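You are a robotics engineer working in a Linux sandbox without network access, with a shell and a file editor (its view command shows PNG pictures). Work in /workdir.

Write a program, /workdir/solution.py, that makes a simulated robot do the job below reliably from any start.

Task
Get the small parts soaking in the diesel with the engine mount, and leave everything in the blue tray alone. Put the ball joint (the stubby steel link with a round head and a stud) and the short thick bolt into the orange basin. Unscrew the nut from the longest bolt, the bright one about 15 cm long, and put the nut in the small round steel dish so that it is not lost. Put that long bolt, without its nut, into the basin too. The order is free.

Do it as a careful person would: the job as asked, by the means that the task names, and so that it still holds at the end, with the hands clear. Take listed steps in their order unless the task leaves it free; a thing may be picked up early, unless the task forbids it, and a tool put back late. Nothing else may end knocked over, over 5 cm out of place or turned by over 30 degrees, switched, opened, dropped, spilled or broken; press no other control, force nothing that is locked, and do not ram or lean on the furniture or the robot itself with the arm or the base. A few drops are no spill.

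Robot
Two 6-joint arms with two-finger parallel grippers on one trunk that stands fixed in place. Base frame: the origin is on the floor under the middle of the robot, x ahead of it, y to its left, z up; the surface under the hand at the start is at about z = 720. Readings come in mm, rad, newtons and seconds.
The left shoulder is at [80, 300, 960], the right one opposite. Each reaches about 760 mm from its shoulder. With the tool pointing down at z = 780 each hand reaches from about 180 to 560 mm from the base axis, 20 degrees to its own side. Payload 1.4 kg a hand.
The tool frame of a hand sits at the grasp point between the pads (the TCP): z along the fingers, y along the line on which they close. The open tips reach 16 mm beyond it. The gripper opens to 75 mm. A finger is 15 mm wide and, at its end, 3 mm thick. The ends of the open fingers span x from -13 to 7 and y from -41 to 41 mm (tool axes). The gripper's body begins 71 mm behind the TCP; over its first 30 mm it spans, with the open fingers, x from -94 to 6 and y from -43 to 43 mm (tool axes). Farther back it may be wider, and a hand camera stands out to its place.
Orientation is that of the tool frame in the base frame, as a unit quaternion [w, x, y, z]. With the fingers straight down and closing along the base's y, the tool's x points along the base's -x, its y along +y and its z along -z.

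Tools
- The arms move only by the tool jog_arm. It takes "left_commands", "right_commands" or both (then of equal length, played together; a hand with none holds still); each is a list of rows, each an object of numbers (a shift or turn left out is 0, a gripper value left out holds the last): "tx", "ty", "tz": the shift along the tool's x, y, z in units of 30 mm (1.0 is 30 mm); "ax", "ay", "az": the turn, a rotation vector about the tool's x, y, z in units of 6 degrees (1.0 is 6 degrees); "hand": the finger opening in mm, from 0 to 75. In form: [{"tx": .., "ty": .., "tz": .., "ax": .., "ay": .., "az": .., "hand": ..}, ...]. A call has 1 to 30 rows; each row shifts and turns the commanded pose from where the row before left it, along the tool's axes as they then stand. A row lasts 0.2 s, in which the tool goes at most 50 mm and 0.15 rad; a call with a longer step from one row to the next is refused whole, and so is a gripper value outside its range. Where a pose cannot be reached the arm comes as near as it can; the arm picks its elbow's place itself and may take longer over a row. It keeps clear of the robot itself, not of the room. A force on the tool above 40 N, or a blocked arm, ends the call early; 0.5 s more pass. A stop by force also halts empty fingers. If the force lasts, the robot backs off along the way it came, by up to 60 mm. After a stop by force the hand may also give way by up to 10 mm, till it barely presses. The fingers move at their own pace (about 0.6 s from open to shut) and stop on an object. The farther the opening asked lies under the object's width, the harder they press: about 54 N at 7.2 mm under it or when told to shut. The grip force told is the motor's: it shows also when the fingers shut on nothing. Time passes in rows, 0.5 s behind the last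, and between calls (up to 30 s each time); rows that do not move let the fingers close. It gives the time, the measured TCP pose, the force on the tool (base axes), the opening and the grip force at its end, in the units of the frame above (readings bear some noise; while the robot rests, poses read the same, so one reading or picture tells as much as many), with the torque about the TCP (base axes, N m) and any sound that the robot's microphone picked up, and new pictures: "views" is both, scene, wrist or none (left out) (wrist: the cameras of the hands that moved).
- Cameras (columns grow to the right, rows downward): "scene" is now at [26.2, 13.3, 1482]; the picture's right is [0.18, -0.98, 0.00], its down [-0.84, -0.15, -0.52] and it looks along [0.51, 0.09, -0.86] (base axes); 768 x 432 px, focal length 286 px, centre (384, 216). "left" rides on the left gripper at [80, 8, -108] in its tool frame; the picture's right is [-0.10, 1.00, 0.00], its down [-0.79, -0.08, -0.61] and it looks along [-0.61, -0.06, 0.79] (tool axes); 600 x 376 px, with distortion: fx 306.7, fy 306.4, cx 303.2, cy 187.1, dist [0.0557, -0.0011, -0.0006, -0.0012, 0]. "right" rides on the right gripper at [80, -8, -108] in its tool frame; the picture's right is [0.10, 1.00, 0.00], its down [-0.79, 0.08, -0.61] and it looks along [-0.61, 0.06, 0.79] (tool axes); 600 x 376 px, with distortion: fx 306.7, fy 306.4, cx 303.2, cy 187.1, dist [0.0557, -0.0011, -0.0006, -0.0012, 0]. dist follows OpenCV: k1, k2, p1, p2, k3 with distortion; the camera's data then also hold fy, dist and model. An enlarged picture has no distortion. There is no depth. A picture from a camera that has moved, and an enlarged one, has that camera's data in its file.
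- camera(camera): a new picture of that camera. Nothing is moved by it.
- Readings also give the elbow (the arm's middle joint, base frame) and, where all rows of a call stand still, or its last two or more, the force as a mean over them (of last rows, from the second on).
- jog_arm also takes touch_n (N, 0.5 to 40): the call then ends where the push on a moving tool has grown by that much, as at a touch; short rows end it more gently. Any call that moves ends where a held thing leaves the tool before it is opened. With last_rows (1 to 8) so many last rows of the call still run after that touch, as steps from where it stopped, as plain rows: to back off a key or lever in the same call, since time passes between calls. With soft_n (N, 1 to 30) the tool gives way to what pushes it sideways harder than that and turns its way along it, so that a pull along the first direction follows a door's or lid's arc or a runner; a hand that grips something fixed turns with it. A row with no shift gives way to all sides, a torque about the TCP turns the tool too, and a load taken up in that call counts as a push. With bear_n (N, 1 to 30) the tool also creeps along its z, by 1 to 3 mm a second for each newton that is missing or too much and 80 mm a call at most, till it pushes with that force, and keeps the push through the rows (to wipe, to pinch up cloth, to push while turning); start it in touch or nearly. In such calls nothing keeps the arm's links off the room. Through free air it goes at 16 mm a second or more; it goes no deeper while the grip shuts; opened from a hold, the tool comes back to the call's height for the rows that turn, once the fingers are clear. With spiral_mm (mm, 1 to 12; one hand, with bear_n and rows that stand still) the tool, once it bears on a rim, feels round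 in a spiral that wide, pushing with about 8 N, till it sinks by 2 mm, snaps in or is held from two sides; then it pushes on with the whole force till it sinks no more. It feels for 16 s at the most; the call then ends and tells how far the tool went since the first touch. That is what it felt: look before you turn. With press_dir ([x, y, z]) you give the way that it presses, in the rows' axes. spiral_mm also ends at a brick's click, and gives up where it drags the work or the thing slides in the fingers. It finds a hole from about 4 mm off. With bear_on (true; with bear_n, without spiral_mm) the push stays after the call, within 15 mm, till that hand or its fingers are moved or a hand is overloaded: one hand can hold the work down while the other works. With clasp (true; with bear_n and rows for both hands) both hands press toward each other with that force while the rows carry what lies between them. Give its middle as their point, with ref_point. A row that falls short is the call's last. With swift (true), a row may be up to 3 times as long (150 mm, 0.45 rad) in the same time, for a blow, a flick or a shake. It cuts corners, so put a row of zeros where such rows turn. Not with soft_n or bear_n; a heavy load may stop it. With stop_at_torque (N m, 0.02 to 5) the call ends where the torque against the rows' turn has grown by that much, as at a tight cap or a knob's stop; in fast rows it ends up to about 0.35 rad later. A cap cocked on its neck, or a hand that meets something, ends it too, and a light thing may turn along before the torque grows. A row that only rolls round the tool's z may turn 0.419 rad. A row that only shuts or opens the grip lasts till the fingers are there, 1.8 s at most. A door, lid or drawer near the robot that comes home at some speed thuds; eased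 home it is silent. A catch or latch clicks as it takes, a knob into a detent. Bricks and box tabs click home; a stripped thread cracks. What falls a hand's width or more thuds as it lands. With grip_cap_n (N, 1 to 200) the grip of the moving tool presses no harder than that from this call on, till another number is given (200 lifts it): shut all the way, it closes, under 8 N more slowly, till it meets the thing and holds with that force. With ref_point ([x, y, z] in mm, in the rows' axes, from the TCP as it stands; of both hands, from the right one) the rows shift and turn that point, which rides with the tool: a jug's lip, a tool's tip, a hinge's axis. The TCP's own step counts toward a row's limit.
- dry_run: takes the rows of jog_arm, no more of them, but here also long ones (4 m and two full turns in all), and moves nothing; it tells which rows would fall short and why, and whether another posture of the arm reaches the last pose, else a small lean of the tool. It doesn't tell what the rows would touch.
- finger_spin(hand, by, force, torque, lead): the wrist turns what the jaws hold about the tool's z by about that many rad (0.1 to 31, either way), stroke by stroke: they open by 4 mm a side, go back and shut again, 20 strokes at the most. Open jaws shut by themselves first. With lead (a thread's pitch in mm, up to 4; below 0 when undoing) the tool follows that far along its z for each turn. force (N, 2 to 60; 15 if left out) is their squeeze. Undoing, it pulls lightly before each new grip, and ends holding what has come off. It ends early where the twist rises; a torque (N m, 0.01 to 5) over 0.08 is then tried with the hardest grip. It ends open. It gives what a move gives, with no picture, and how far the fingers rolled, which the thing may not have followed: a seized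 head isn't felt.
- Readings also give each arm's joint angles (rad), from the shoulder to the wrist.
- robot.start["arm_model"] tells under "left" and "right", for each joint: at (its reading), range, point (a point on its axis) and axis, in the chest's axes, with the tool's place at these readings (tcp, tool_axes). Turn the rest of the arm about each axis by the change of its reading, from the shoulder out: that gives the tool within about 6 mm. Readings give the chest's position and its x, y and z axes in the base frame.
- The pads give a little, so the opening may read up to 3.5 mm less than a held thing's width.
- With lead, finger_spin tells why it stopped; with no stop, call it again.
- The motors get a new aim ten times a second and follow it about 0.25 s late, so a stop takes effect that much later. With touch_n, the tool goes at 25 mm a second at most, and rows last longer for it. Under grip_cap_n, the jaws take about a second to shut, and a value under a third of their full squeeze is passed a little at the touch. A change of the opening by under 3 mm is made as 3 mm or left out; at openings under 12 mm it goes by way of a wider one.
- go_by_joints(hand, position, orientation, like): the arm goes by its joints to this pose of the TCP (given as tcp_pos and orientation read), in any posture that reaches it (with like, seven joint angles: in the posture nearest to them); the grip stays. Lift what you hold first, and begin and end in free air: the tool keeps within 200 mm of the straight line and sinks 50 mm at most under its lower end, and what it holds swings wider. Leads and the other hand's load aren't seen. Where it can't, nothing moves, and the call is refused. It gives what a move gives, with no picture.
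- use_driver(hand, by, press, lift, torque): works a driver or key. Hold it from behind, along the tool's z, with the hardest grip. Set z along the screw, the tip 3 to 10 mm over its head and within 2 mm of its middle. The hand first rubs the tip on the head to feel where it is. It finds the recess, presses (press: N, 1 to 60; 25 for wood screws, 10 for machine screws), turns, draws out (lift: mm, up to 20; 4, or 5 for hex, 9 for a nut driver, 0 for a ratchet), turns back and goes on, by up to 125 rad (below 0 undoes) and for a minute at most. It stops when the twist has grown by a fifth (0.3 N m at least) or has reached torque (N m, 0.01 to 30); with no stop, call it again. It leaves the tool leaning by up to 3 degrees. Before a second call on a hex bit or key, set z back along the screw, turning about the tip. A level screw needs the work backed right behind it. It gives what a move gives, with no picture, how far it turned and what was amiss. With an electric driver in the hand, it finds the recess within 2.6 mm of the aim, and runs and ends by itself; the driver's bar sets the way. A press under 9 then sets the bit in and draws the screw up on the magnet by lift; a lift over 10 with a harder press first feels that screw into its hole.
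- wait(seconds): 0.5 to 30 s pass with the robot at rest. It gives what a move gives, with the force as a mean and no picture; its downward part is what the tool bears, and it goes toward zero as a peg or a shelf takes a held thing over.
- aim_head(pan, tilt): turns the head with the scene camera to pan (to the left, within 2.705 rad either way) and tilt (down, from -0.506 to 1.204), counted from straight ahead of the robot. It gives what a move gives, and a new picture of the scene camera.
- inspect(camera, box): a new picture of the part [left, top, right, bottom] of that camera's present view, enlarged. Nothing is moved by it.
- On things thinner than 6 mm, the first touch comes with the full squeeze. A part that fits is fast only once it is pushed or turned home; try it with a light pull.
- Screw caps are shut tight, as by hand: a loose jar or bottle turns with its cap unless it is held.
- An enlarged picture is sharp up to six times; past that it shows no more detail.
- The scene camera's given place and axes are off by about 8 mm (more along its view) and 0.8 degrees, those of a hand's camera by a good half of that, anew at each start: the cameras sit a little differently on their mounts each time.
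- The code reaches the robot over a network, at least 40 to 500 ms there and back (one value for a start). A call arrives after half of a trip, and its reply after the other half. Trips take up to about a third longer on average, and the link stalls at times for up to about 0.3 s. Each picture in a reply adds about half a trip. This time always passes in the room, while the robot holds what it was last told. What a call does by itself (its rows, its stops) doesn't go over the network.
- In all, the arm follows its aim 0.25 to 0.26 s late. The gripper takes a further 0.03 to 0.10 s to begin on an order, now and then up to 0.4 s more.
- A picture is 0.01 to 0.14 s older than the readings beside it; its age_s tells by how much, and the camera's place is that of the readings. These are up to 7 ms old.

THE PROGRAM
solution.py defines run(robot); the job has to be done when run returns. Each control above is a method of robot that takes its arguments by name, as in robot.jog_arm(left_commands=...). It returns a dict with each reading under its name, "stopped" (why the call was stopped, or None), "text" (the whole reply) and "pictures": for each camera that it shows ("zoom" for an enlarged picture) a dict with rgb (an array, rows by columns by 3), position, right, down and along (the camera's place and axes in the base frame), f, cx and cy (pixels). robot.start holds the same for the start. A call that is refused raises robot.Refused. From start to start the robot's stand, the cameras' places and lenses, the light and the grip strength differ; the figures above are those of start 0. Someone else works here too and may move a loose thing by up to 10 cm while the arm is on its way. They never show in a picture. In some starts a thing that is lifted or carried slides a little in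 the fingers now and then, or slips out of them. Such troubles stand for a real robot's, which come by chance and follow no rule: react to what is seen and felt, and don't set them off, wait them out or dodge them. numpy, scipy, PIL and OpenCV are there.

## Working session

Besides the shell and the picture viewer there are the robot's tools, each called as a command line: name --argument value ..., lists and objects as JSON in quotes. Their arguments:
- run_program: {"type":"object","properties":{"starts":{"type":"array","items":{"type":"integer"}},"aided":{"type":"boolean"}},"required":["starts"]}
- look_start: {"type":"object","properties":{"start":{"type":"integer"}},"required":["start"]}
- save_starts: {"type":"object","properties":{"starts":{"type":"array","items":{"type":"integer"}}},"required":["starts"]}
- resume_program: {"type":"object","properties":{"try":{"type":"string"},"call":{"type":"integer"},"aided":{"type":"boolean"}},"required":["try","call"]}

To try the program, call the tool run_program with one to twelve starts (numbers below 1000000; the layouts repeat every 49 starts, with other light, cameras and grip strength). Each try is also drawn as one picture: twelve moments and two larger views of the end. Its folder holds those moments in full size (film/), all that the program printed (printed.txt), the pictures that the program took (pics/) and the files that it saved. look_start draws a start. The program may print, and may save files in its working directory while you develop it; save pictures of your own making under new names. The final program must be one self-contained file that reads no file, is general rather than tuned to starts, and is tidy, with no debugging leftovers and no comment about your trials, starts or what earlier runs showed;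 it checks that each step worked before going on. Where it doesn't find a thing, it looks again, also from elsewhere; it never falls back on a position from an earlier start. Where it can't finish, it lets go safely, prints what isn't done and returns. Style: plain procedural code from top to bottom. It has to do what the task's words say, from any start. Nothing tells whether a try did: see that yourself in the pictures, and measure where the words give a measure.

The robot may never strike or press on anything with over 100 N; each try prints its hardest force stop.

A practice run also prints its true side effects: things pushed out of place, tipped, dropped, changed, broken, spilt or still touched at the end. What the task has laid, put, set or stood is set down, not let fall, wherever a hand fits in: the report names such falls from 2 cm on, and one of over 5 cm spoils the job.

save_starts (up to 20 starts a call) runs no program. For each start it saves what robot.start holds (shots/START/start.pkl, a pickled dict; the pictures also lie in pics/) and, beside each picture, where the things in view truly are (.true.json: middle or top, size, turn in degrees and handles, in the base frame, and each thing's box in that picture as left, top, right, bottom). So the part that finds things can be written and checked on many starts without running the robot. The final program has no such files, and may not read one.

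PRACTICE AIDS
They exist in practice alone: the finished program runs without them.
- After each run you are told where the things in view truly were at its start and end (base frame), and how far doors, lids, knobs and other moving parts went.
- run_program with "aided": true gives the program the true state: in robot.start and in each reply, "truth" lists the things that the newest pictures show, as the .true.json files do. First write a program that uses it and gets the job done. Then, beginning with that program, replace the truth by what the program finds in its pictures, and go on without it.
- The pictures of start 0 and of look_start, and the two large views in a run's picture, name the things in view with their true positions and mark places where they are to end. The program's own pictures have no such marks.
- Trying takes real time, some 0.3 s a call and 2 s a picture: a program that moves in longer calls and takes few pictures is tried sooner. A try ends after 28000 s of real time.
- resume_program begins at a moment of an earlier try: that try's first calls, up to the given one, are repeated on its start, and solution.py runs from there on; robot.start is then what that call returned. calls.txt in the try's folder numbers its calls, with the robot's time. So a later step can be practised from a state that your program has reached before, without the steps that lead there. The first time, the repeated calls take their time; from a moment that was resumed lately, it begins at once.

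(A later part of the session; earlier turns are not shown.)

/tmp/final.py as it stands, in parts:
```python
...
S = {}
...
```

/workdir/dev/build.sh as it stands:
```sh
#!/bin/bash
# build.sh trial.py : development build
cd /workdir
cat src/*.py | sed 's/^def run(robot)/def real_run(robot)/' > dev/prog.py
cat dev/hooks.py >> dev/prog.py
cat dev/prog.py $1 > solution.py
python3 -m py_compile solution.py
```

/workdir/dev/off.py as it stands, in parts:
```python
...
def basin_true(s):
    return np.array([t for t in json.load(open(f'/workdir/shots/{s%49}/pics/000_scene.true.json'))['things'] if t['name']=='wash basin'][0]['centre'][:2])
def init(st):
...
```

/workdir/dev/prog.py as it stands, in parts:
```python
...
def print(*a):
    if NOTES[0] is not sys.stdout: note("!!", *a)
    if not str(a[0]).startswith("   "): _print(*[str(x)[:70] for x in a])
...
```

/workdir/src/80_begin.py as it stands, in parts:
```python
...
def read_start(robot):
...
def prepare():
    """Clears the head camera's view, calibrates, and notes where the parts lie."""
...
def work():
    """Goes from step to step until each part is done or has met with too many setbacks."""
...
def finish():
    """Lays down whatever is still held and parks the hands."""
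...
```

run_program --starts '[160,161,162,163,164,165,166,167,168,169,170,171]'

```text
start 160: the program ran to its end; ended at 794 s after 393 calls; force stops 0; side effects: none; picture: runs/029_start160/film.png
truly, at the start (base frame, mm): ball joint middle [456.0, -253.0, 730.0], turned -90.0 degrees; wash basin middle [640.0, 0.0, 789.0], turned -90.0 degrees; thick short bolt middle [389.0, -170.0, 727.0], turned -90.0 degrees; longest bolt middle [427.0, 270.0, 728.0], turned -90.0 degrees; bolt nut middle [378.0, 270.0, 728.0], turned -90.0 degrees; ball stud middle [479.0, -284.0, 732.0], turned to -0.0 degrees (shut 0.0, open 22.0); steel parts dish middle [670.0, 320.0, 741.0], turned -90.0 degrees; wash rag middle [599.0, -91.0, 733.0], its own corners [[570.0, -119.0, 750.0], [632.0, -120.0, 740.0], [629.0, -61.0, 724.0], [568.0, -60.0, 729.0]], 96% lying open; emery paper middle [578.0, 27.0, 734.0], its own corners [[570.0, -2.0, 724.0], [609.0, 30.0, 724.0], [583.0, 57.0, 724.0], [545.0, 24.0, 730.0]], 83% lying open; engine mount middle [687.0, 3.0, 793.0], turned 120.0 degrees
truly, at the end (base frame, mm): ball joint middle [598.0, -67.0, 737.0], turned 25.0 degrees; wash basin middle [640.0, 0.0, 789.0], turned -90.0 degrees; mount bracket middle [650.0, 696.0, 745.0], turned -90.0 degrees
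truly, parts that move: ball stud turns from 0 (shut) to 22 (open) degrees: -0 at the start, -0 to -0 on the way, -0 at the end
All done.

start 161: the program ran to its end; ended at 977 s after 434 calls; force stops 0; side effects: none; picture: runs/029_start161/film.png
truly, at the start (base frame, mm): ball joint middle [406.0, -303.0, 730.0], turned -90.0 degrees; wash basin middle [590.0, -50.0, 789.0], turned -90.0 degrees; thick short bolt middle [339.0, -220.0, 727.0], turned -90.0 degrees; longest bolt middle [377.0, 220.0, 728.0], turned -90.0 degrees; ball stud middle [429.0, -334.0, 732.0], turned to -0.0 degrees (shut 0.0, open 22.0); steel parts dish middle [620.0, 270.0, 741.0], turned -90.0 degrees; wash rag middle [549.0, -141.0, 733.0], its own corners [[520.0, -169.0, 750.0], [582.0, -170.0, 740.0], [579.0, -111.0, 724.0], [518.0, -110.0, 729.0]], 96% lying open; emery paper middle [528.0, -23.0, 734.0], its own corners [[520.0, -52.0, 724.0], [559.0, -20.0, 724.0], [533.0, 7.0, 724.0], [495.0, -26.0, 730.0]], 83% lying open; engine mount middle [637.0, -47.0, 793.0], turned 120.0 degrees; stud nut middle [630.0, -10.0, 832.0], turned 120.0 degrees; mount bracket middle [600.0, 646.0, 745.0], turned -90.0 degrees
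truly, at the end (base frame, mm): ball joint middle [549.0, -123.0, 739.0], turned 36.0 degrees; wash basin middle [590.0, -50.0, 789.0], turned -90.0 degrees; mount bracket middle [600.0, 646.0, 745.0], turned -90.0 degrees
truly, parts that move: ball stud turns from 0 (shut) to 22 (open) degrees: -0 at the start, -0.7 to -0 on the way, -0.7 at the end
the short bolt is not where it was
the right hand was stopped: stopped in row 6 (right hand): the held thing left the tool; the commanded pose is now the measured one
the ball joint has slipped from the right hand
All done.

start 162: the program ran to its end; ended at 778 s after 422 calls; force stops 0; side effects: none; picture: runs/029_start162/film.png
truly, at the start (base frame, mm): ball joint middle [506.0, -303.0, 730.0], turned -90.0 degrees; wash basin middle [690.0, -50.0, 789.0], turned -90.0 degrees; thick short bolt middle [439.0, -220.0, 727.0], turned -90.0 degrees; longest bolt middle [477.0, 220.0, 728.0], turned -90.0 degrees; bolt nut middle [428.0, 220.0, 728.0], turned -90.0 degrees; ball stud middle [529.0, -334.0, 732.0], turned to -0.0 degrees (shut 0.0, open 22.0); wash rag middle [649.0, -141.0, 733.0], its own corners [[620.0, -169.0, 750.0], [682.0, -170.0, 740.0], [679.0, -111.0, 724.0], [618.0, -110.0, 729.0]], 96% lying open; steel parts dish middle [720.0, 270.0, 741.0], turned -90.0 degrees; emery paper middle [628.0, -23.0, 734.0], its own corners [[620.0, -52.0, 724.0], [659.0, -20.0, 724.0], [633.0, 7.0, 724.0], [595.0, -26.0, 730.0]], 83% lying open; engine mount middle [737.0, -47.0, 793.0], turned 120.0 degrees
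truly, at the end (base frame, mm): ball joint middle [646.0, -113.0, 736.0], turned 26.0 degrees; wash basin middle [690.0, -50.0, 789.0], turned -90.0 degrees; thick short bolt middle [693.0, -131.0, 734.0], turned -128.0 degrees; longest bolt middle [677.0, -71.0, 731.0], turned -158.0 degrees
truly, parts that move: ball stud turns from 0 (shut) to 22 (open) degrees: -0 at the start, -0 to 0.4 on the way, 0.4 at the end
the right hand was stopped: stopped in row 5 (right hand): the held thing left the tool; the commanded pose is now the measured one
the ball joint has slipped from the right hand
All done.

start 163: the program ran to its end; ended at 837 s after 460 calls; force stops 0; side effects: none; picture: runs/029_start163/film.png
truly, at the start (base frame, mm): ball joint middle [456.0, -353.0, 730.0], turned -90.0 degrees; wash basin middle [640.0, -100.0, 789.0], turned -90.0 degrees; thick short bolt middle [389.0, -270.0, 727.0], turned -90.0 degrees; longest bolt middle [427.0, 170.0, 728.0], turned -90.0 degrees; ball stud middle [479.0, -384.0, 732.0], turned to -0.0 degrees (shut 0.0, open 22.0); bolt nut middle [378.0, 170.0, 728.0], turned -90.0 degrees; wash rag middle [599.0, -191.0, 733.0], its own corners [[570.0, -219.0, 750.0], [632.0, -220.0, 740.0], [629.0, -161.0, 724.0], [568.0, -160.0, 729.0]], 96% lying open; steel parts dish middle [670.0, 220.0, 741.0], turned -90.0 degrees; emery paper middle [578.0, -73.0, 734.0], its own corners [[570.0, -102.0, 724.0], [609.0, -70.0, 724.0], [583.0, -43.0, 724.0], [545.0, -76.0, 730.0]], 83% lying open; engine mount middle [687.0, -97.0, 793.0], turned 120.0 degrees; mount bracket middle [650.0, 596.0, 745.0], turned -90.0 degrees
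truly, at the end (base frame, mm): ball joint middle [598.0, -167.0, 737.0], turned 22.0 degrees; wash basin middle [640.0, -100.0, 789.0], turned -90.0 degrees; thick short bolt middle [648.0, -184.0, 735.0], turned 44.0 degrees; longest bolt middle [628.0, -125.0, 732.0], turned 32.0 degrees; mount bracket middle [650.0, 596.0, 745.0], turned -90.0 degrees
truly, parts that move: ball stud turns from 0 (shut) to 22 (open) degrees: -0 at the start, -0 to -0 on the way, -0 at the end
the short bolt is not where it was
the short bolt is not where it was
the right hand missed the short bolt
the short bolt is not where it was
All done.

start 164: the program ran to its end; ended at 819 s after 386 calls; force stops 0; side effects: none; picture: runs/029_start164/film.png
truly, at the start (base frame, mm): ball joint middle [456.0, -303.0, 730.0], turned -90.0 degrees; wash basin middle [640.0, -50.0, 789.0], turned -90.0 degrees; thick short bolt middle [389.0, -220.0, 727.0], turned -90.0 degrees; longest bolt middle [427.0, 220.0, 728.0], turned -90.0 degrees; ball stud middle [479.0, -334.0, 732.0], turned to -0.0 degrees (shut 0.0, open 22.0); bolt nut middle [378.0, 220.0, 728.0], turned -90.0 degrees; wash rag middle [599.0, -141.0, 733.0], its own corners [[570.0, -169.0, 750.0], [632.0, -170.0, 740.0], [629.0, -111.0, 724.0], [568.0, -110.0, 729.0]], 96% lying open; steel parts dish middle [670.0, 270.0, 741.0], turned -90.0 degrees; emery paper middle [578.0, -23.0, 734.0], its own corners [[570.0, -52.0, 724.0], [609.0, -20.0, 724.0], [583.0, 7.0, 724.0], [545.0, -26.0, 730.0]], 83% lying open; engine mount middle [687.0, -47.0, 793.0], turned 120.0 degrees; stud nut middle [680.0, -10.0, 832.0], turned 120.0 degrees; mount bracket middle [650.0, 646.0, 745.0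], turned -90.0 degrees
truly, at the end (base frame, mm): ball joint middle [598.0, -115.0, 736.0], turned 23.0 degrees; wash basin middle [640.0, -50.0, 789.0], turned -90.0 degrees; thick short bolt middle [641.0, -135.0, 734.0], turned -105.0 degrees; mount bracket middle [650.0, 646.0, 745.0], turned -90.0 degrees
truly, parts that move: ball stud turns from 0 (shut) to 22 (open) degrees: -0 at the start, -0 to -0 on the way, -0 at the end
All done.

start 165: the program ran to its end; ended at 720 s after 407 calls; force stops 0; side effects: none; picture: runs/029_start165/film.png
truly, at the start (base frame, mm): ball joint middle [406.0, -353.0, 730.0], turned -90.0 degrees; wash basin middle [590.0, -100.0, 789.0], turned -90.0 degrees; thick short bolt middle [339.0, -270.0, 727.0], turned -90.0 degrees; longest bolt middle [377.0, 170.0, 728.0], turned -90.0 degrees; ball stud middle [429.0, -384.0, 732.0], turned to -0.0 degrees (shut 0.0, open 22.0); bolt nut middle [328.0, 170.0, 728.0], turned -90.0 degrees; wash rag middle [549.0, -191.0, 733.0], its own corners [[520.0, -219.0, 750.0], [582.0, -220.0, 740.0], [579.0, -161.0, 724.0], [518.0, -160.0, 729.0]], 96% lying open; steel parts dish middle [620.0, 220.0, 741.0], turned -90.0 degrees; emery paper middle [528.0, -73.0, 734.0], its own corners [[520.0, -102.0, 724.0], [559.0, -70.0, 724.0], [533.0, -43.0, 724.0], [495.0, -76.0, 730.0]], 83% lying open; engine mount middle [637.0, -97.0, 793.0], turned 120.0 degrees; stud nut middle [630.0, -60.0, 832.0], turned 120.0 degrees; mount bracket middle [600.0, 596.0, 745.0], turned -90.0 degrees
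truly, at the end (base frame, mm): ball joint middle [548.0, -169.0, 737.0], turned 23.0 degrees; wash basin middle [590.0, -100.0, 789.0], turned -90.0 degrees; thick short bolt middle [595.0, -187.0, 735.0], turned -112.0 degrees; longest bolt middle [576.0, -130.0, 733.0], turned -146.0 degrees; mount bracket middle [600.0, 596.0, 745.0], turned -90.0 degrees
truly, parts that move: ball stud turns from 0 (shut) to 22 (open) degrees: -0 at the start, -0 to -0 on the way, 0 at the end
All done.

start 166: the program ran to its end; ended at 733 s after 389 calls; force stops 0; side effects: none; picture: runs/029_start166/film.png
truly, at the start (base frame, mm): ball joint middle [456.0, -253.0, 730.0], turned -90.0 degrees; wash basin middle [640.0, 0.0, 789.0], turned -90.0 degrees; thick short bolt middle [389.0, -170.0, 727.0], turned -90.0 degrees; longest bolt middle [427.0, 270.0, 728.0], turned -90.0 degrees; bolt nut middle [378.0, 270.0, 728.0], turned -90.0 degrees; ball stud middle [479.0, -284.0, 732.0], turned to -0.0 degrees (shut 0.0, open 22.0); steel parts dish middle [670.0, 320.0, 741.0], turned -90.0 degrees; wash rag middle [599.0, -91.0, 733.0], its own corners [[570.0, -119.0, 750.0], [632.0, -120.0, 740.0], [629.0, -61.0, 724.0], [568.0, -60.0, 729.0]], 96% lying open; emery paper middle [578.0, 27.0, 734.0], its own corners [[570.0, -2.0, 724.0], [609.0, 30.0, 724.0], [583.0, 57.0, 724.0], [545.0, 24.0, 730.0]], 83% lying open; engine mount middle [687.0, 3.0, 793.0], turned 120.0 degrees
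truly, at the end (base frame, mm): ball joint middle [595.0, -71.0, 738.0], turned 23.0 degrees; wash basin middle [640.0, 0.0, 789.0], turned -90.0 degrees; thick short bolt middle [644.0, -88.0, 735.0], turned -111.0 degrees; longest bolt middle [620.0, -23.0, 731.0], turned 37.0 degrees; mount bracket middle [650.0, 696.0, 745.0], turned -90.0 degrees
truly, parts that move: ball stud turns from 0 (shut) to 22 (open) degrees: -0 at the start, -0 to -0 on the way, -0 at the end
All done.

start 167: the program ran to its end; ended at 753 s after 396 calls; force stops 0; side effects: none; picture: runs/029_start167/film.png
truly, at the start (base frame, mm): ball joint middle [406.0, -303.0, 730.0], turned -90.0 degrees; wash basin middle [590.0, -50.0, 789.0], turned -90.0 degrees; thick short bolt middle [339.0, -220.0, 727.0], turned -90.0 degrees; longest bolt middle [377.0, 220.0, 728.0], turned -90.0 degrees; ball stud middle [429.0, -334.0, 732.0], turned to -0.0 degrees (shut 0.0, open 22.0); bolt nut middle [328.0, 220.0, 728.0], turned -90.0 degrees; wash rag middle [549.0, -141.0, 733.0], its own corners [[520.0, -169.0, 750.0], [582.0, -170.0, 740.0], [579.0, -111.0, 724.0], [518.0, -110.0, 729.0]], 96% lying open; steel parts dish middle [620.0, 270.0, 741.0], turned -90.0 degrees; emery paper middle [528.0, -23.0, 734.0], its own corners [[520.0, -52.0, 724.0], [559.0, -20.0, 724.0], [533.0, 7.0, 724.0], [495.0, -26.0, 730.0]], 83% lying open; engine mount middle [637.0, -47.0, 793.0], turned 120.0 degrees; stud nut middle [630.0, -10.0, 832.0], turned 120.0 degrees; mount bracket middle [600.0, 646.0, 745.0], turned -90.0 degrees
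truly, at the end (base frame, mm): ball joint middle [551.0, -121.0, 737.0], turned 25.0 degrees; wash basin middle [590.0, -50.0, 789.0], turned -90.0 degrees; thick short bolt middle [593.0, -133.0, 734.0], turned -117.0 degrees; longest bolt middle [573.0, -70.0, 731.0], turned 39.0 degrees; mount bracket middle [600.0, 646.0, 745.0], turned -90.0 degrees
truly, parts that move: ball stud turns from 0 (shut) to 22 (open) degrees: -0 at the start, -0 to -0 on the way, -0 at the end
All done.

start 168: the program ran to its end; ended at 750 s after 385 calls; force stops 0; side effects: none; picture: runs/029_start168/film.png
truly, at the start (base frame, mm): ball joint middle [506.0, -303.0, 730.0], turned -90.0 degrees; wash basin middle [690.0, -50.0, 789.0], turned -90.0 degrees; thick short bolt middle [439.0, -220.0, 727.0], turned -90.0 degrees; longest bolt middle [477.0, 220.0, 728.0], turned -90.0 degrees; bolt nut middle [428.0, 220.0, 728.0], turned -90.0 degrees; ball stud middle [529.0, -334.0, 732.0], turned to -0.0 degrees (shut 0.0, open 22.0); wash rag middle [649.0, -141.0, 733.0], its own corners [[620.0, -169.0, 750.0], [682.0, -170.0, 740.0], [679.0, -111.0, 724.0], [618.0, -110.0, 729.0]], 96% lying open; steel parts dish middle [720.0, 270.0, 741.0], turned -90.0 degrees; emery paper middle [628.0, -23.0, 734.0], its own corners [[620.0, -52.0, 724.0], [659.0, -20.0, 724.0], [633.0, 7.0, 724.0], [595.0, -26.0, 730.0]], 83% lying open; engine mount middle [737.0, -47.0, 793.0], turned 120.0 degrees
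truly, at the end (base frame, mm): ball joint middle [646.0, -115.0, 736.0], turned 28.0 degrees; wash basin middle [690.0, -50.0, 789.0], turned -90.0 degrees
truly, parts that move: ball stud turns from 0 (shut) to 22 (open) degrees: -0 at the start, -0 to -0 on the way, 0 at the end
All done.

start 169: the program ran to its end; ended at 859 s after 383 calls; force stops 0; side effects: none; picture: runs/029_start169/film.png
truly, at the start (base frame, mm): ball joint middle [456.0, -353.0, 730.0], turned -90.0 degrees; wash basin middle [640.0, -100.0, 789.0], turned -90.0 degrees; thick short bolt middle [389.0, -270.0, 727.0], turned -90.0 degrees; longest bolt middle [427.0, 170.0, 728.0], turned -90.0 degrees; ball stud middle [479.0, -384.0, 732.0], turned to -0.0 degrees (shut 0.0, open 22.0); bolt nut middle [378.0, 170.0, 728.0], turned -90.0 degrees; wash rag middle [599.0, -191.0, 733.0], its own corners [[570.0, -219.0, 750.0], [632.0, -220.0, 740.0], [629.0, -161.0, 724.0], [568.0, -160.0, 729.0]], 96% lying open; steel parts dish middle [670.0, 220.0, 741.0], turned -90.0 degrees; emery paper middle [578.0, -73.0, 734.0], its own corners [[570.0, -102.0, 724.0], [609.0, -70.0, 724.0], [583.0, -43.0, 724.0], [545.0, -76.0, 730.0]], 83% lying open; engine mount middle [687.0, -97.0, 793.0], turned 120.0 degrees; stud nut middle [680.0, -60.0, 832.0], turned 120.0 degrees; mount bracket middle [650.0, 596.0, 745.0], turned -90.0 degrees
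truly, at the end (base frame, mm): ball joint middle [593.0, -164.0, 737.0], turned 23.0 degrees; wash basin middle [640.0, -100.0, 789.0], turned -90.0 degrees; thick short bolt middle [650.0, -181.0, 734.0], turned -117.0 degrees; longest bolt middle [624.0, -123.0, 731.0], turned 30.0 degrees; mount bracket middle [650.0, 596.0, 745.0], turned -90.0 degrees
truly, parts that move: ball stud turns from 0 (shut) to 22 (open) degrees: -0 at the start, -0 to -0 on the way, -0 at the end
All done.

start 170: the program ran to its end; ended at 771 s after 381 calls; force stops 0; side effects: none; picture: runs/029_start170/film.png
truly, at the start (base frame, mm): ball joint middle [456.0, -303.0, 730.0], turned -90.0 degrees; wash basin middle [640.0, -50.0, 789.0], turned -90.0 degrees; thick short bolt middle [389.0, -220.0, 727.0], turned -90.0 degrees; longest bolt middle [427.0, 220.0, 728.0], turned -90.0 degrees; ball stud middle [479.0, -334.0, 732.0], turned to -0.0 degrees (shut 0.0, open 22.0); bolt nut middle [378.0, 220.0, 728.0], turned -90.0 degrees; wash rag middle [599.0, -141.0, 733.0], its own corners [[570.0, -169.0, 750.0], [632.0, -170.0, 740.0], [629.0, -111.0, 724.0], [568.0, -110.0, 729.0]], 96% lying open; steel parts dish middle [670.0, 270.0, 741.0], turned -90.0 degrees; emery paper middle [578.0, -23.0, 734.0], its own corners [[570.0, -52.0, 724.0], [609.0, -20.0, 724.0], [583.0, 7.0, 724.0], [545.0, -26.0, 730.0]], 83% lying open; engine mount middle [687.0, -47.0, 793.0], turned 120.0 degrees; mount bracket middle [650.0, 646.0, 745.0], turned -90.0 degrees
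truly, at the end (base frame, mm): ball joint middle [600.0, -116.0, 737.0], turned 23.0 degrees; wash basin middle [640.0, -50.0, 789.0], turned -90.0 degrees; mount bracket middle [650.0, 646.0, 745.0], turned -90.0 degrees
truly, parts that move: ball stud turns from 0 (shut) to 22 (open) degrees: -0 at the start, -0 to -0 on the way, -0 at the end
All done.

start 171: the program ran to its end; ended at 756 s after 391 calls; force stops 0; side effects: none; picture: runs/029_start171/film.png
truly, at the start (base frame, mm): ball joint middle [406.0, -353.0, 730.0], turned -90.0 degrees; wash basin middle [590.0, -100.0, 789.0], turned -90.0 degrees; thick short bolt middle [339.0, -270.0, 727.0], turned -90.0 degrees; longest bolt middle [377.0, 170.0, 728.0], turned -90.0 degrees; ball stud middle [429.0, -384.0, 732.0], turned to -0.0 degrees (shut 0.0, open 22.0); bolt nut middle [328.0, 170.0, 728.0], turned -90.0 degrees; wash rag middle [549.0, -191.0, 733.0], its own corners [[520.0, -219.0, 750.0], [582.0, -220.0, 740.0], [579.0, -161.0, 724.0], [518.0, -160.0, 729.0]], 96% lying open; steel parts dish middle [620.0, 220.0, 741.0], turned -90.0 degrees; emery paper middle [528.0, -73.0, 734.0], its own corners [[520.0, -102.0, 724.0], [559.0, -70.0, 724.0], [533.0, -43.0, 724.0], [495.0, -76.0, 730.0]], 83% lying open; engine mount middle [637.0, -97.0, 793.0], turned 120.0 degrees; stud nut middle [630.0, -60.0, 832.0], turned 120.0 degrees; mount bracket middle [600.0, 596.0, 745.0], turned -90.0 degrees
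truly, at the end (base frame, mm): ball joint middle [549.0, -161.0, 736.0], turned 20.0 degrees; wash basin middle [590.0, -100.0, 789.0], turned -90.0 degrees; longest bolt middle [573.0, -127.0, 732.0], turned -148.0 degrees; mount bracket middle [600.0, 596.0, 745.0], turned -90.0 degrees
truly, parts that move: ball stud turns from 0 (shut) to 22 (open) degrees: -0 at the start, -0 to -0 on the way, 0 at the end
All done.
```

```bash
cd /workdir; ls runs/029_start160/ runs/029_start160/film; ls runs/029_start160/pics | tail -8; cat runs/029_start160/pics/$(ls runs/029_start160/pics | grep json | tail -1)
cat > dev/endsheet.py <<'EOF'
"""endsheet.py RUN : the basin and the dish in each try's last enlarged pictures."""
import sys, glob, json, re, cv2, numpy as np
run = sys.argv[1]
cells = []
for d in sorted(glob.glob("/workdir/runs/%s_start*" % run), key=lambda p: int(p.split("start")[-1])):
    js = sorted(glob.glob(d + "/pics/*zoom*.json"), key=lambda p: int(re.findall(r"(\d+)_", p.split("/")[-1])[0]))
    js = [j for j in js if not j.endswith("true.json")][-9:]
    im = lambda j: cv2.imread(j.replace(".json", ".png"))
    # order of the last calls: basin, dish, six survey tiles
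    basin, dish = im(js[-8]), im(js[-5])
    h, w = basin.shape[:2]
    a = basin[int(h * .30):int(h * .85), int(w * .34):int(w * .66)]
    a = cv2.resize(a, (270, 260), interpolation=cv2.INTER_AREA)
    a = np.clip(255 * (a / 255.) ** 0.6, 0, 255).astype(np.uint8)
    g = cv2.GaussianBlur(dish.min(2).astype(np.float32), (0, 0), 22)
    y, x = np.unravel_index(g.argmax(), g.shape)
    p = cv2.copyMakeBorder(dish, 130, 130, 130, 130, cv2.BORDER_CONSTANT)
    b = cv2.resize(p[y + 10:y + 250, x + 40:x + 220], (195, 260), interpolation=cv2.INTER_AREA)
    cell = np.hstack([a, b]); cv2.putText(cell, d.split("start")[-1], (4, 20), 0, 0.7, (0, 255, 255), 2)
    cells.append(cell)
while len(cells) % 3: cells.append(np.zeros_like(cells[0]))
cv2.imwrite("/tmp/end.png", np.vstack([np.hstack(cells[i:i + 3]) for i in range(0, len(cells), 3)]))
EOF
python3 dev/endsheet.py 029
```

```text
runs/029_start160/:
calls.txt
film
film.png
pics
printed.txt
solution.py

runs/029_start160/film:
00_0s.png
01_29s.png
02_71s.png
03_129s.png
04_223s.png
05_282s.png
06_393s.png
07_490s.png
08_643s.png
09_727s.png
10_754s.png
11_794s.png
426_zoom.json
426_zoom.png
427_zoom.json
427_zoom.png
428_zoom.json
428_zoom.png
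429_zoom.json
429_zoom.png
{"position": [29.3, -0.1, 1483.9], "right": [-0.0008, -1.0, 0.0], "down": [-0.8417, 0.0006, -0.5399], "along": [0.5399, -0.0004, -0.8417], "f": 1568.1, "cx": 384.0, "cy": 18.0, "age_s": 0.045}
```

View /tmp/end.png

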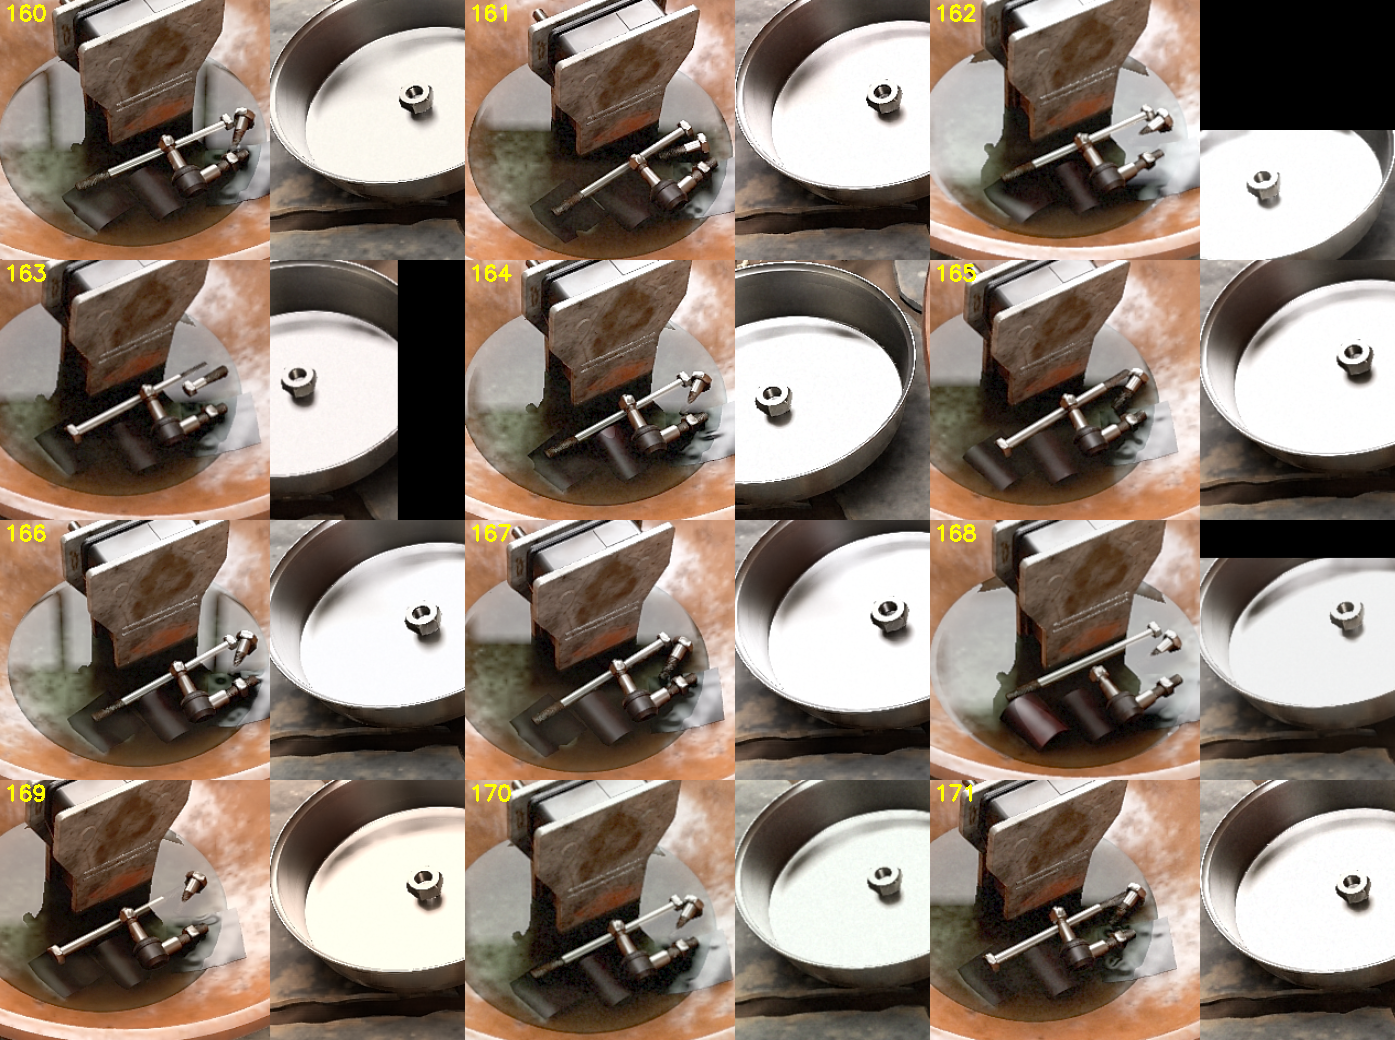

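```bash
cd /workdir; ls runs/029_start163/pics | grep -E "right.png|left.png" | tr '\n' ' '; echo; ls runs/029_start161/pics | grep -E "right.png|left.png" | tr '\n' ' '; echo; ls runs/029_start162/pics | grep -E "right.png|left.png" | tr '\n' ' '
python3 - <<'EOF'
import cv2, glob, numpy as np
fs = sorted(glob.glob("/workdir/runs/029_start163/pics/*_right.png"))[-6:]
ims = [cv2.imread(f) for f in fs]
for f, i in zip(fs, ims): cv2.putText(i, f.split("/")[-1], (4, 20), 0, 0.7, (0, 255, 255), 2)
cv2.imwrite("/tmp/a.png", np.vstack([np.hstack(ims[i:i + 2]) for i in (0, 2, 4)]))
EOF
```

```text
000_left.png 000_right.png 018_left.png 022_left.png 027_left.png 030_left.png 032_left.png 038_right.png 042_right.png 047_right.png 050_right.png 052_right.png 055_right.png 075_left.png 296_left.png 348_right.png 363_right.png 399_right.png 448_right.png 
000_left.png 000_right.png 019_left.png 023_left.png 027_left.png 031_left.png 034_left.png 036_left.png 039_left.png 047_right.png 051_right.png 055_right.png 059_right.png 062_right.png 064_right.png 067_right.png 086_left.png 305_left.png 357_right.png 371_right.png 415_right.png 442_right.png 
000_left.png 000_right.png 018_left.png 022_left.png 027_left.png 030_left.png 032_left.png 038_right.png 042_right.png 047_right.png 050_right.png 052_right.png 055_right.png 075_left.png 289_left.png 349_right.png 393_right.png 420_right.png 
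```

View /tmp/a.png

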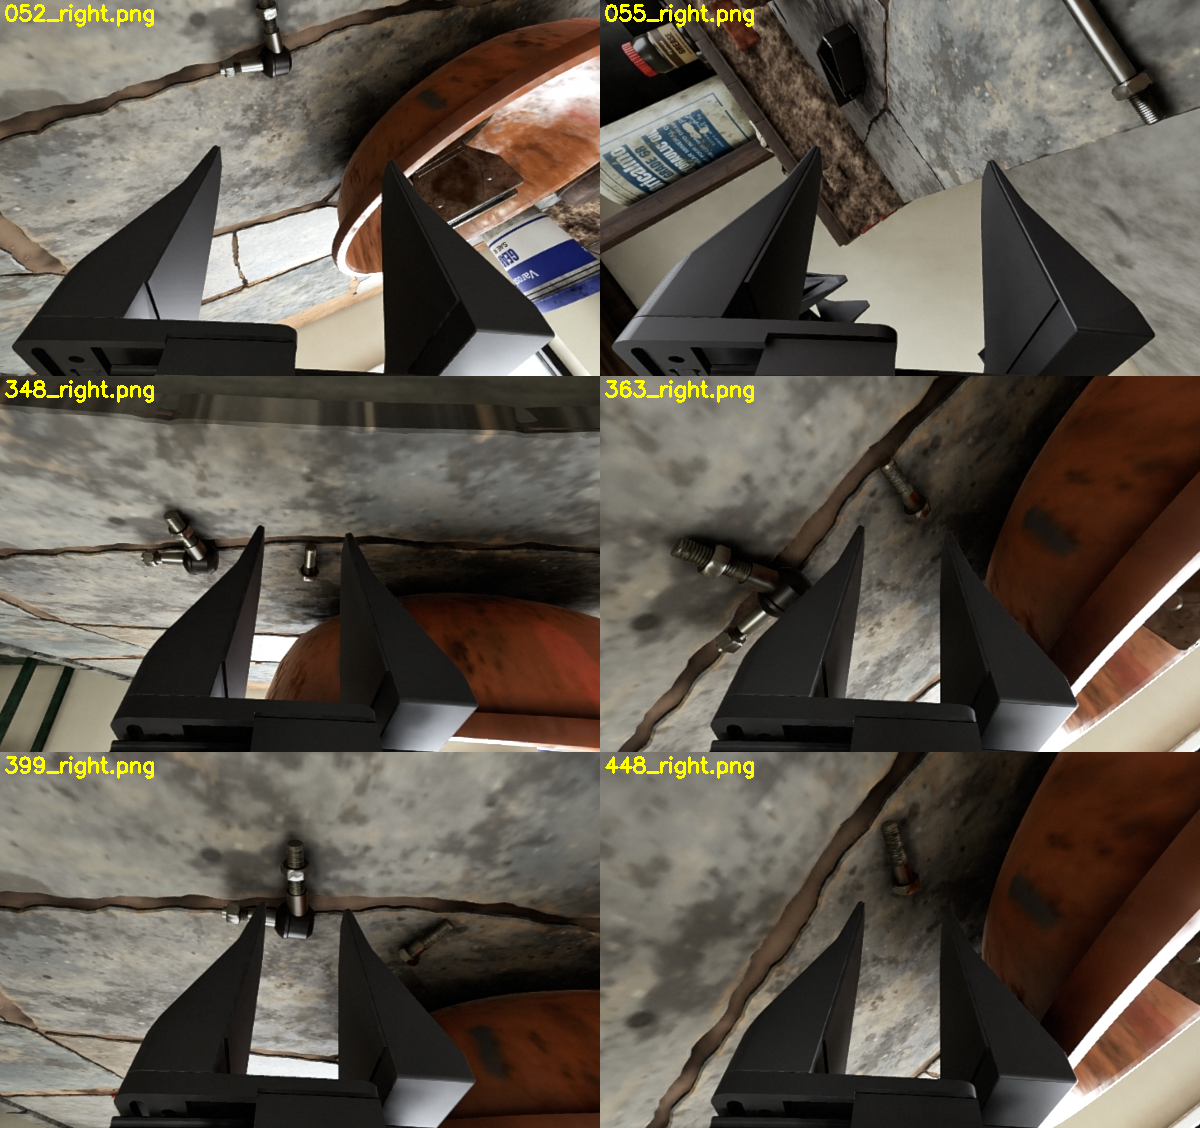

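```bash
cd /workdir; cat > dev/t30.py <<'EOF'
def trial(robot):
    read_start(robot)
    prepare()
    S["to do"] = ["short bolt", "ball joint"]
    work()
    finish()
    print(S["to do"])
EOF
dev/build.sh dev/t30.py
```

```text
(no output)
```

run_program --starts '[161,162,163,28,172,173,174,175]' --aided true

```text
start 161: the program ran to its end; ended at 409 s after 193 calls; force stops 0; side effects: none; picture: runs/030_start161/film.png
truly, at the start (base frame, mm): ball joint middle [406.0, -303.0, 730.0], turned -90.0 degrees; wash basin middle [590.0, -50.0, 789.0], turned -90.0 degrees; thick short bolt middle [339.0, -220.0, 727.0], turned -90.0 degrees; longest bolt middle [377.0, 220.0, 728.0], turned -90.0 degrees; ball stud middle [429.0, -334.0, 732.0], turned to -0.0 degrees (shut 0.0, open 22.0); steel parts dish middle [620.0, 270.0, 741.0], turned -90.0 degrees; wash rag middle [549.0, -141.0, 733.0], its own corners [[520.0, -169.0, 750.0], [582.0, -170.0, 740.0], [579.0, -111.0, 724.0], [518.0, -110.0, 729.0]], 96% lying open; emery paper middle [528.0, -23.0, 734.0], its own corners [[520.0, -52.0, 724.0], [559.0, -20.0, 724.0], [533.0, 7.0, 724.0], [495.0, -26.0, 730.0]], 83% lying open; engine mount middle [637.0, -47.0, 793.0], turned 120.0 degrees; stud nut middle [630.0, -10.0, 832.0], turned 120.0 degrees; mount bracket middle [600.0, 646.0, 745.0], turned -90.0 degrees
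truly, at the end (base frame, mm): ball joint middle [540.0, -109.0, 736.0], turned 44.0 degrees; wash basin middle [590.0, -50.0, 789.0], turned -90.0 degrees; thick short bolt middle [599.0, -135.0, 735.0], turned 31.0 degrees; longest bolt middle [377.0, 220.0, 728.0], turned -90.0 degrees; mount bracket middle [600.0, 646.0, 745.0], turned -90.0 degrees
truly, parts that move: ball stud turns from 0 (shut) to 22 (open) degrees: -0 at the start, -0 to 4.2 on the way, 4.2 at the end
the short bolt is not where it was
the right hand was stopped: stopped in row 8 (right hand): the held th
the ball joint has slipped from the right hand
[]
real 1054 cpu 144 MB 294

start 162: the program ran to its end; ended at 287 s after 175 calls; force stops 0; side effects: none; picture: runs/030_start162/film.png
truly, at the start (base frame, mm): ball joint middle [506.0, -303.0, 730.0], turned -90.0 degrees; wash basin middle [690.0, -50.0, 789.0], turned -90.0 degrees; thick short bolt middle [439.0, -220.0, 727.0], turned -90.0 degrees; longest bolt middle [477.0, 220.0, 728.0], turned -90.0 degrees; bolt nut middle [428.0, 220.0, 728.0], turned -90.0 degrees; ball stud middle [529.0, -334.0, 732.0], turned to -0.0 degrees (shut 0.0, open 22.0); wash rag middle [649.0, -141.0, 733.0], its own corners [[620.0, -169.0, 750.0], [682.0, -170.0, 740.0], [679.0, -111.0, 724.0], [618.0, -110.0, 729.0]], 96% lying open; steel parts dish middle [720.0, 270.0, 741.0], turned -90.0 degrees; emery paper middle [628.0, -23.0, 734.0], its own corners [[620.0, -52.0, 724.0], [659.0, -20.0, 724.0], [633.0, 7.0, 724.0], [595.0, -26.0, 730.0]], 83% lying open; engine mount middle [737.0, -47.0, 793.0], turned 120.0 degrees
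truly, at the end (base frame, mm): ball joint middle [650.0, -112.0, 735.0], turned 25.0 degrees; wash basin middle [690.0, -50.0, 789.0], turned -90.0 degrees; longest bolt middle [477.0, 220.0, 728.0], turned -90.0 degrees; bolt nut middle [428.0, 220.0, 728.0], turned -90.0 degrees
truly, parts that move: ball stud turns from 0 (shut) to 22 (open) degrees: -0 at the start, -0.4 to -0 on the way, -0.4 at the end
the right hand was stopped: stopped in row 16 (right hand): the held t
the short bolt has slipped from the right hand
[]
real 868 cpu 128 MB 292

start 163: the program ran to its end; ended at 247 s after 137 calls; force stops 0; side effects: none; picture: runs/030_start163/film.png
truly, at the start (base frame, mm): ball joint middle [456.0, -353.0, 730.0], turned -90.0 degrees; wash basin middle [640.0, -100.0, 789.0], turned -90.0 degrees; thick short bolt middle [389.0, -270.0, 727.0], turned -90.0 degrees; longest bolt middle [427.0, 170.0, 728.0], turned -90.0 degrees; ball stud middle [479.0, -384.0, 732.0], turned to -0.0 degrees (shut 0.0, open 22.0); bolt nut middle [378.0, 170.0, 728.0], turned -90.0 degrees; wash rag middle [599.0, -191.0, 733.0], its own corners [[570.0, -219.0, 750.0], [632.0, -220.0, 740.0], [629.0, -161.0, 724.0], [568.0, -160.0, 729.0]], 96% lying open; steel parts dish middle [670.0, 220.0, 741.0], turned -90.0 degrees; emery paper middle [578.0, -73.0, 734.0], its own corners [[570.0, -102.0, 724.0], [609.0, -70.0, 724.0], [583.0, -43.0, 724.0], [545.0, -76.0, 730.0]], 83% lying open; engine mount middle [687.0, -97.0, 793.0], turned 120.0 degrees; mount bracket middle [650.0, 596.0, 745.0], turned -90.0 degrees
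truly, at the end (base frame, mm): ball joint middle [600.0, -165.0, 736.0], turned 24.0 degrees; wash basin middle [640.0, -100.0, 789.0], turned -90.0 degrees; longest bolt middle [427.0, 170.0, 728.0], turned -90.0 degrees; mount bracket middle [650.0, 596.0, 745.0], turned -90.0 degrees; bolt nut middle [378.0, 170.0, 728.0], turned -90.0 degrees
truly, parts that move: ball stud turns from 0 (shut) to 22 (open) degrees: -0 at the start, -0 to -0 on the way, -0 at the end
[]
real 746 cpu 108 MB 257

start 28: the program ran to its end; ended at 288 s after 144 calls; force stops 0; side effects: none; picture: runs/030_start28/film.png
truly, at the start (base frame, mm): ball joint middle [456.0, -353.0, 730.0], turned -90.0 degrees; wash basin middle [640.0, -100.0, 789.0], turned -90.0 degrees; thick short bolt middle [389.0, -270.0, 727.0], turned -90.0 degrees; longest bolt middle [427.0, 170.0, 728.0], turned -90.0 degrees; ball stud middle [479.0, -384.0, 732.0], turned to -0.0 degrees (shut 0.0, open 22.0); bolt nut middle [378.0, 170.0, 728.0], turned -90.0 degrees; wash rag middle [599.0, -191.0, 733.0], its own corners [[570.0, -219.0, 750.0], [632.0, -220.0, 740.0], [629.0, -161.0, 724.0], [568.0, -160.0, 729.0]], 96% lying open; steel parts dish middle [670.0, 220.0, 741.0], turned -90.0 degrees; emery paper middle [578.0, -73.0, 734.0], its own corners [[570.0, -102.0, 724.0], [609.0, -70.0, 724.0], [583.0, -43.0, 724.0], [545.0, -76.0, 730.0]], 83% lying open; engine mount middle [687.0, -97.0, 793.0], turned 120.0 degrees; stud nut middle [680.0, -60.0, 832.0], turned 120.0 degrees; mount bracket middle [650.0, 596.0, 745.0], turned -90.0 degrees
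truly, at the end (base frame, mm): ball joint middle [593.0, -167.0, 738.0], turned 21.0 degrees; wash basin middle [640.0, -100.0, 789.0], turned -90.0 degrees; longest bolt middle [427.0, 170.0, 728.0], turned -90.0 degrees; mount bracket middle [650.0, 596.0, 745.0], turned -90.0 degrees; bolt nut middle [378.0, 170.0, 728.0], turned -90.0 degrees
truly, parts that move: ball stud turns from 0 (shut) to 22 (open) degrees: -0 at the start, -0 to -0 on the way, 0 at the end
[]
real 838 cpu 109 MB 267

start 172: the program ran to its end; ended at 320 s after 149 calls; force stops 0; side effects: none; picture: runs/030_start172/film.png
truly, at the start (base frame, mm): ball joint middle [456.0, -253.0, 730.0], turned -90.0 degrees; wash basin middle [640.0, 0.0, 789.0], turned -90.0 degrees; thick short bolt middle [389.0, -170.0, 727.0], turned -90.0 degrees; longest bolt middle [427.0, 270.0, 728.0], turned -90.0 degrees; bolt nut middle [378.0, 270.0, 728.0], turned -90.0 degrees; ball stud middle [479.0, -284.0, 732.0], turned to -0.0 degrees (shut 0.0, open 22.0); steel parts dish middle [670.0, 320.0, 741.0], turned -90.0 degrees; wash rag middle [599.0, -91.0, 733.0], its own corners [[570.0, -119.0, 750.0], [632.0, -120.0, 740.0], [629.0, -61.0, 724.0], [568.0, -60.0, 729.0]], 96% lying open; emery paper middle [578.0, 27.0, 734.0], its own corners [[570.0, -2.0, 724.0], [609.0, 30.0, 724.0], [583.0, 57.0, 724.0], [545.0, 24.0, 730.0]], 83% lying open; engine mount middle [687.0, 3.0, 793.0], turned 120.0 degrees
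truly, at the end (base frame, mm): ball joint middle [599.0, -66.0, 736.0], turned 27.0 degrees; wash basin middle [640.0, 0.0, 789.0], turned -90.0 degrees; longest bolt middle [427.0, 270.0, 728.0], turned -90.0 degrees; mount bracket middle [650.0, 696.0, 745.0], turned -90.0 degrees
truly, parts that move: ball stud turns from 0 (shut) to 22 (open) degrees: -0 at the start, -0 to -0 on the way, 0 at the end
[]
real 880 cpu 118 MB 259

start 173: the program ran to its end; ended at 329 s after 195 calls; force stops 0; side effects: none; picture: runs/030_start173/film.png
truly, at the start (base frame, mm): ball joint middle [406.0, -303.0, 730.0], turned -90.0 degrees; wash basin middle [590.0, -50.0, 789.0], turned -90.0 degrees; thick short bolt middle [339.0, -220.0, 727.0], turned -90.0 degrees; longest bolt middle [377.0, 220.0, 728.0], turned -90.0 degrees; ball stud middle [429.0, -334.0, 732.0], turned to -0.0 degrees (shut 0.0, open 22.0); wash rag middle [549.0, -141.0, 733.0], its own corners [[520.0, -169.0, 750.0], [582.0, -170.0, 740.0], [579.0, -111.0, 724.0], [518.0, -110.0, 729.0]], 96% lying open; steel parts dish middle [620.0, 270.0, 741.0], turned -90.0 degrees; emery paper middle [528.0, -23.0, 734.0], its own corners [[520.0, -52.0, 724.0], [559.0, -20.0, 724.0], [533.0, 7.0, 724.0], [495.0, -26.0, 730.0]], 83% lying open; engine mount middle [637.0, -47.0, 793.0], turned 120.0 degrees; stud nut middle [630.0, -10.0, 832.0], turned 120.0 degrees; mount bracket middle [600.0, 646.0, 745.0], turned -90.0 degrees
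truly, at the end (base frame, mm): ball joint middle [548.0, -118.0, 738.0], turned 20.0 degrees; wash basin middle [590.0, -50.0, 789.0], turned -90.0 degrees; thick short bolt middle [600.0, -135.0, 736.0], turned -150.0 degrees; longest bolt middle [377.0, 220.0, 728.0], turned -90.0 degrees; mount bracket middle [600.0, 646.0, 745.0], turned -90.0 degrees
truly, parts that move: ball stud turns from 0 (shut) to 22 (open) degrees: -0 at the start, -0 to -0 on the way, -0 at the end
the short bolt is not where it was
the right hand was stopped: stopped in row 5 (right hand): the held th
the short bolt has slipped from the right hand
[]
real 930 cpu 135 MB 285

start 174: the program ran to its end; ended at 396 s after 231 calls; force stops 0; side effects: none; picture: runs/030_start174/film.png
truly, at the start (base frame, mm): ball joint middle [506.0, -303.0, 730.0], turned -90.0 degrees; wash basin middle [690.0, -50.0, 789.0], turned -90.0 degrees; thick short bolt middle [439.0, -220.0, 727.0], turned -90.0 degrees; longest bolt middle [477.0, 220.0, 728.0], turned -90.0 degrees; bolt nut middle [428.0, 220.0, 728.0], turned -90.0 degrees; ball stud middle [529.0, -334.0, 732.0], turned to -0.0 degrees (shut 0.0, open 22.0); wash rag middle [649.0, -141.0, 733.0], its own corners [[620.0, -169.0, 750.0], [682.0, -170.0, 740.0], [679.0, -111.0, 724.0], [618.0, -110.0, 729.0]], 96% lying open; steel parts dish middle [720.0, 270.0, 741.0], turned -90.0 degrees; emery paper middle [628.0, -23.0, 734.0], its own corners [[620.0, -52.0, 724.0], [659.0, -20.0, 724.0], [633.0, 7.0, 724.0], [595.0, -26.0, 730.0]], 83% lying open; engine mount middle [737.0, -47.0, 793.0], turned 120.0 degrees
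truly, at the end (base frame, mm): ball joint middle [652.0, -117.0, 736.0], turned 28.0 degrees; wash basin middle [690.0, -50.0, 789.0], turned -90.0 degrees; thick short bolt middle [516.0, -158.0, 727.0], turned -125.0 degrees; longest bolt middle [477.0, 220.0, 728.0], turned -90.0 degrees
truly, parts that move: ball stud turns from 0 (shut) to 22 (open) degrees: -0 at the start, -0 to -0 on the way, 0 at the end
the right hand missed the short bolt
the right hand missed the short bolt
the right hand missed the short bolt
the short bolt is not where it was
the right hand missed the short bolt
the short bolt is not where it was
['short bolt']
real 1048 cpu 125 MB 295

start 175: the program ran to its end; ended at 231 s after 132 calls; force stops 0; side effects: none; picture: runs/030_start175/film.png
truly, at the start (base frame, mm): ball joint middle [456.0, -353.0, 730.0], turned -90.0 degrees; wash basin middle [640.0, -100.0, 789.0], turned -90.0 degrees; thick short bolt middle [389.0, -270.0, 727.0], turned -90.0 degrees; longest bolt middle [427.0, 170.0, 728.0], turned -90.0 degrees; ball stud middle [479.0, -384.0, 732.0], turned to -0.0 degrees (shut 0.0, open 22.0); bolt nut middle [378.0, 170.0, 728.0], turned -90.0 degrees; wash rag middle [599.0, -191.0, 733.0], its own corners [[570.0, -219.0, 750.0], [632.0, -220.0, 740.0], [629.0, -161.0, 724.0], [568.0, -160.0, 729.0]], 96% lying open; steel parts dish middle [670.0, 220.0, 741.0], turned -90.0 degrees; emery paper middle [578.0, -73.0, 734.0], its own corners [[570.0, -102.0, 724.0], [609.0, -70.0, 724.0], [583.0, -43.0, 724.0], [545.0, -76.0, 730.0]], 83% lying open; engine mount middle [687.0, -97.0, 793.0], turned 120.0 degrees; stud nut middle [680.0, -60.0, 832.0], turned 120.0 degrees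; mount bracket middle [650.0, 596.0, 745.0], turned -90.0 degrees
truly, at the end (base frame, mm): ball joint middle [591.0, -167.0, 738.0], turned 21.0 degrees; wash basin middle [640.0, -100.0, 789.0], turned -90.0 degrees; longest bolt middle [427.0, 170.0, 728.0], turned -90.0 degrees; mount bracket middle [650.0, 596.0, 745.0], turned -90.0 degrees; bolt nut middle [378.0, 170.0, 728.0], turned -90.0 degrees
truly, parts that move: ball stud turns from 0 (shut) to 22 (open) degrees: -0 at the start, -0 to -0 on the way, -0 at the end
[]
real 705 cpu 105 MB 258
```

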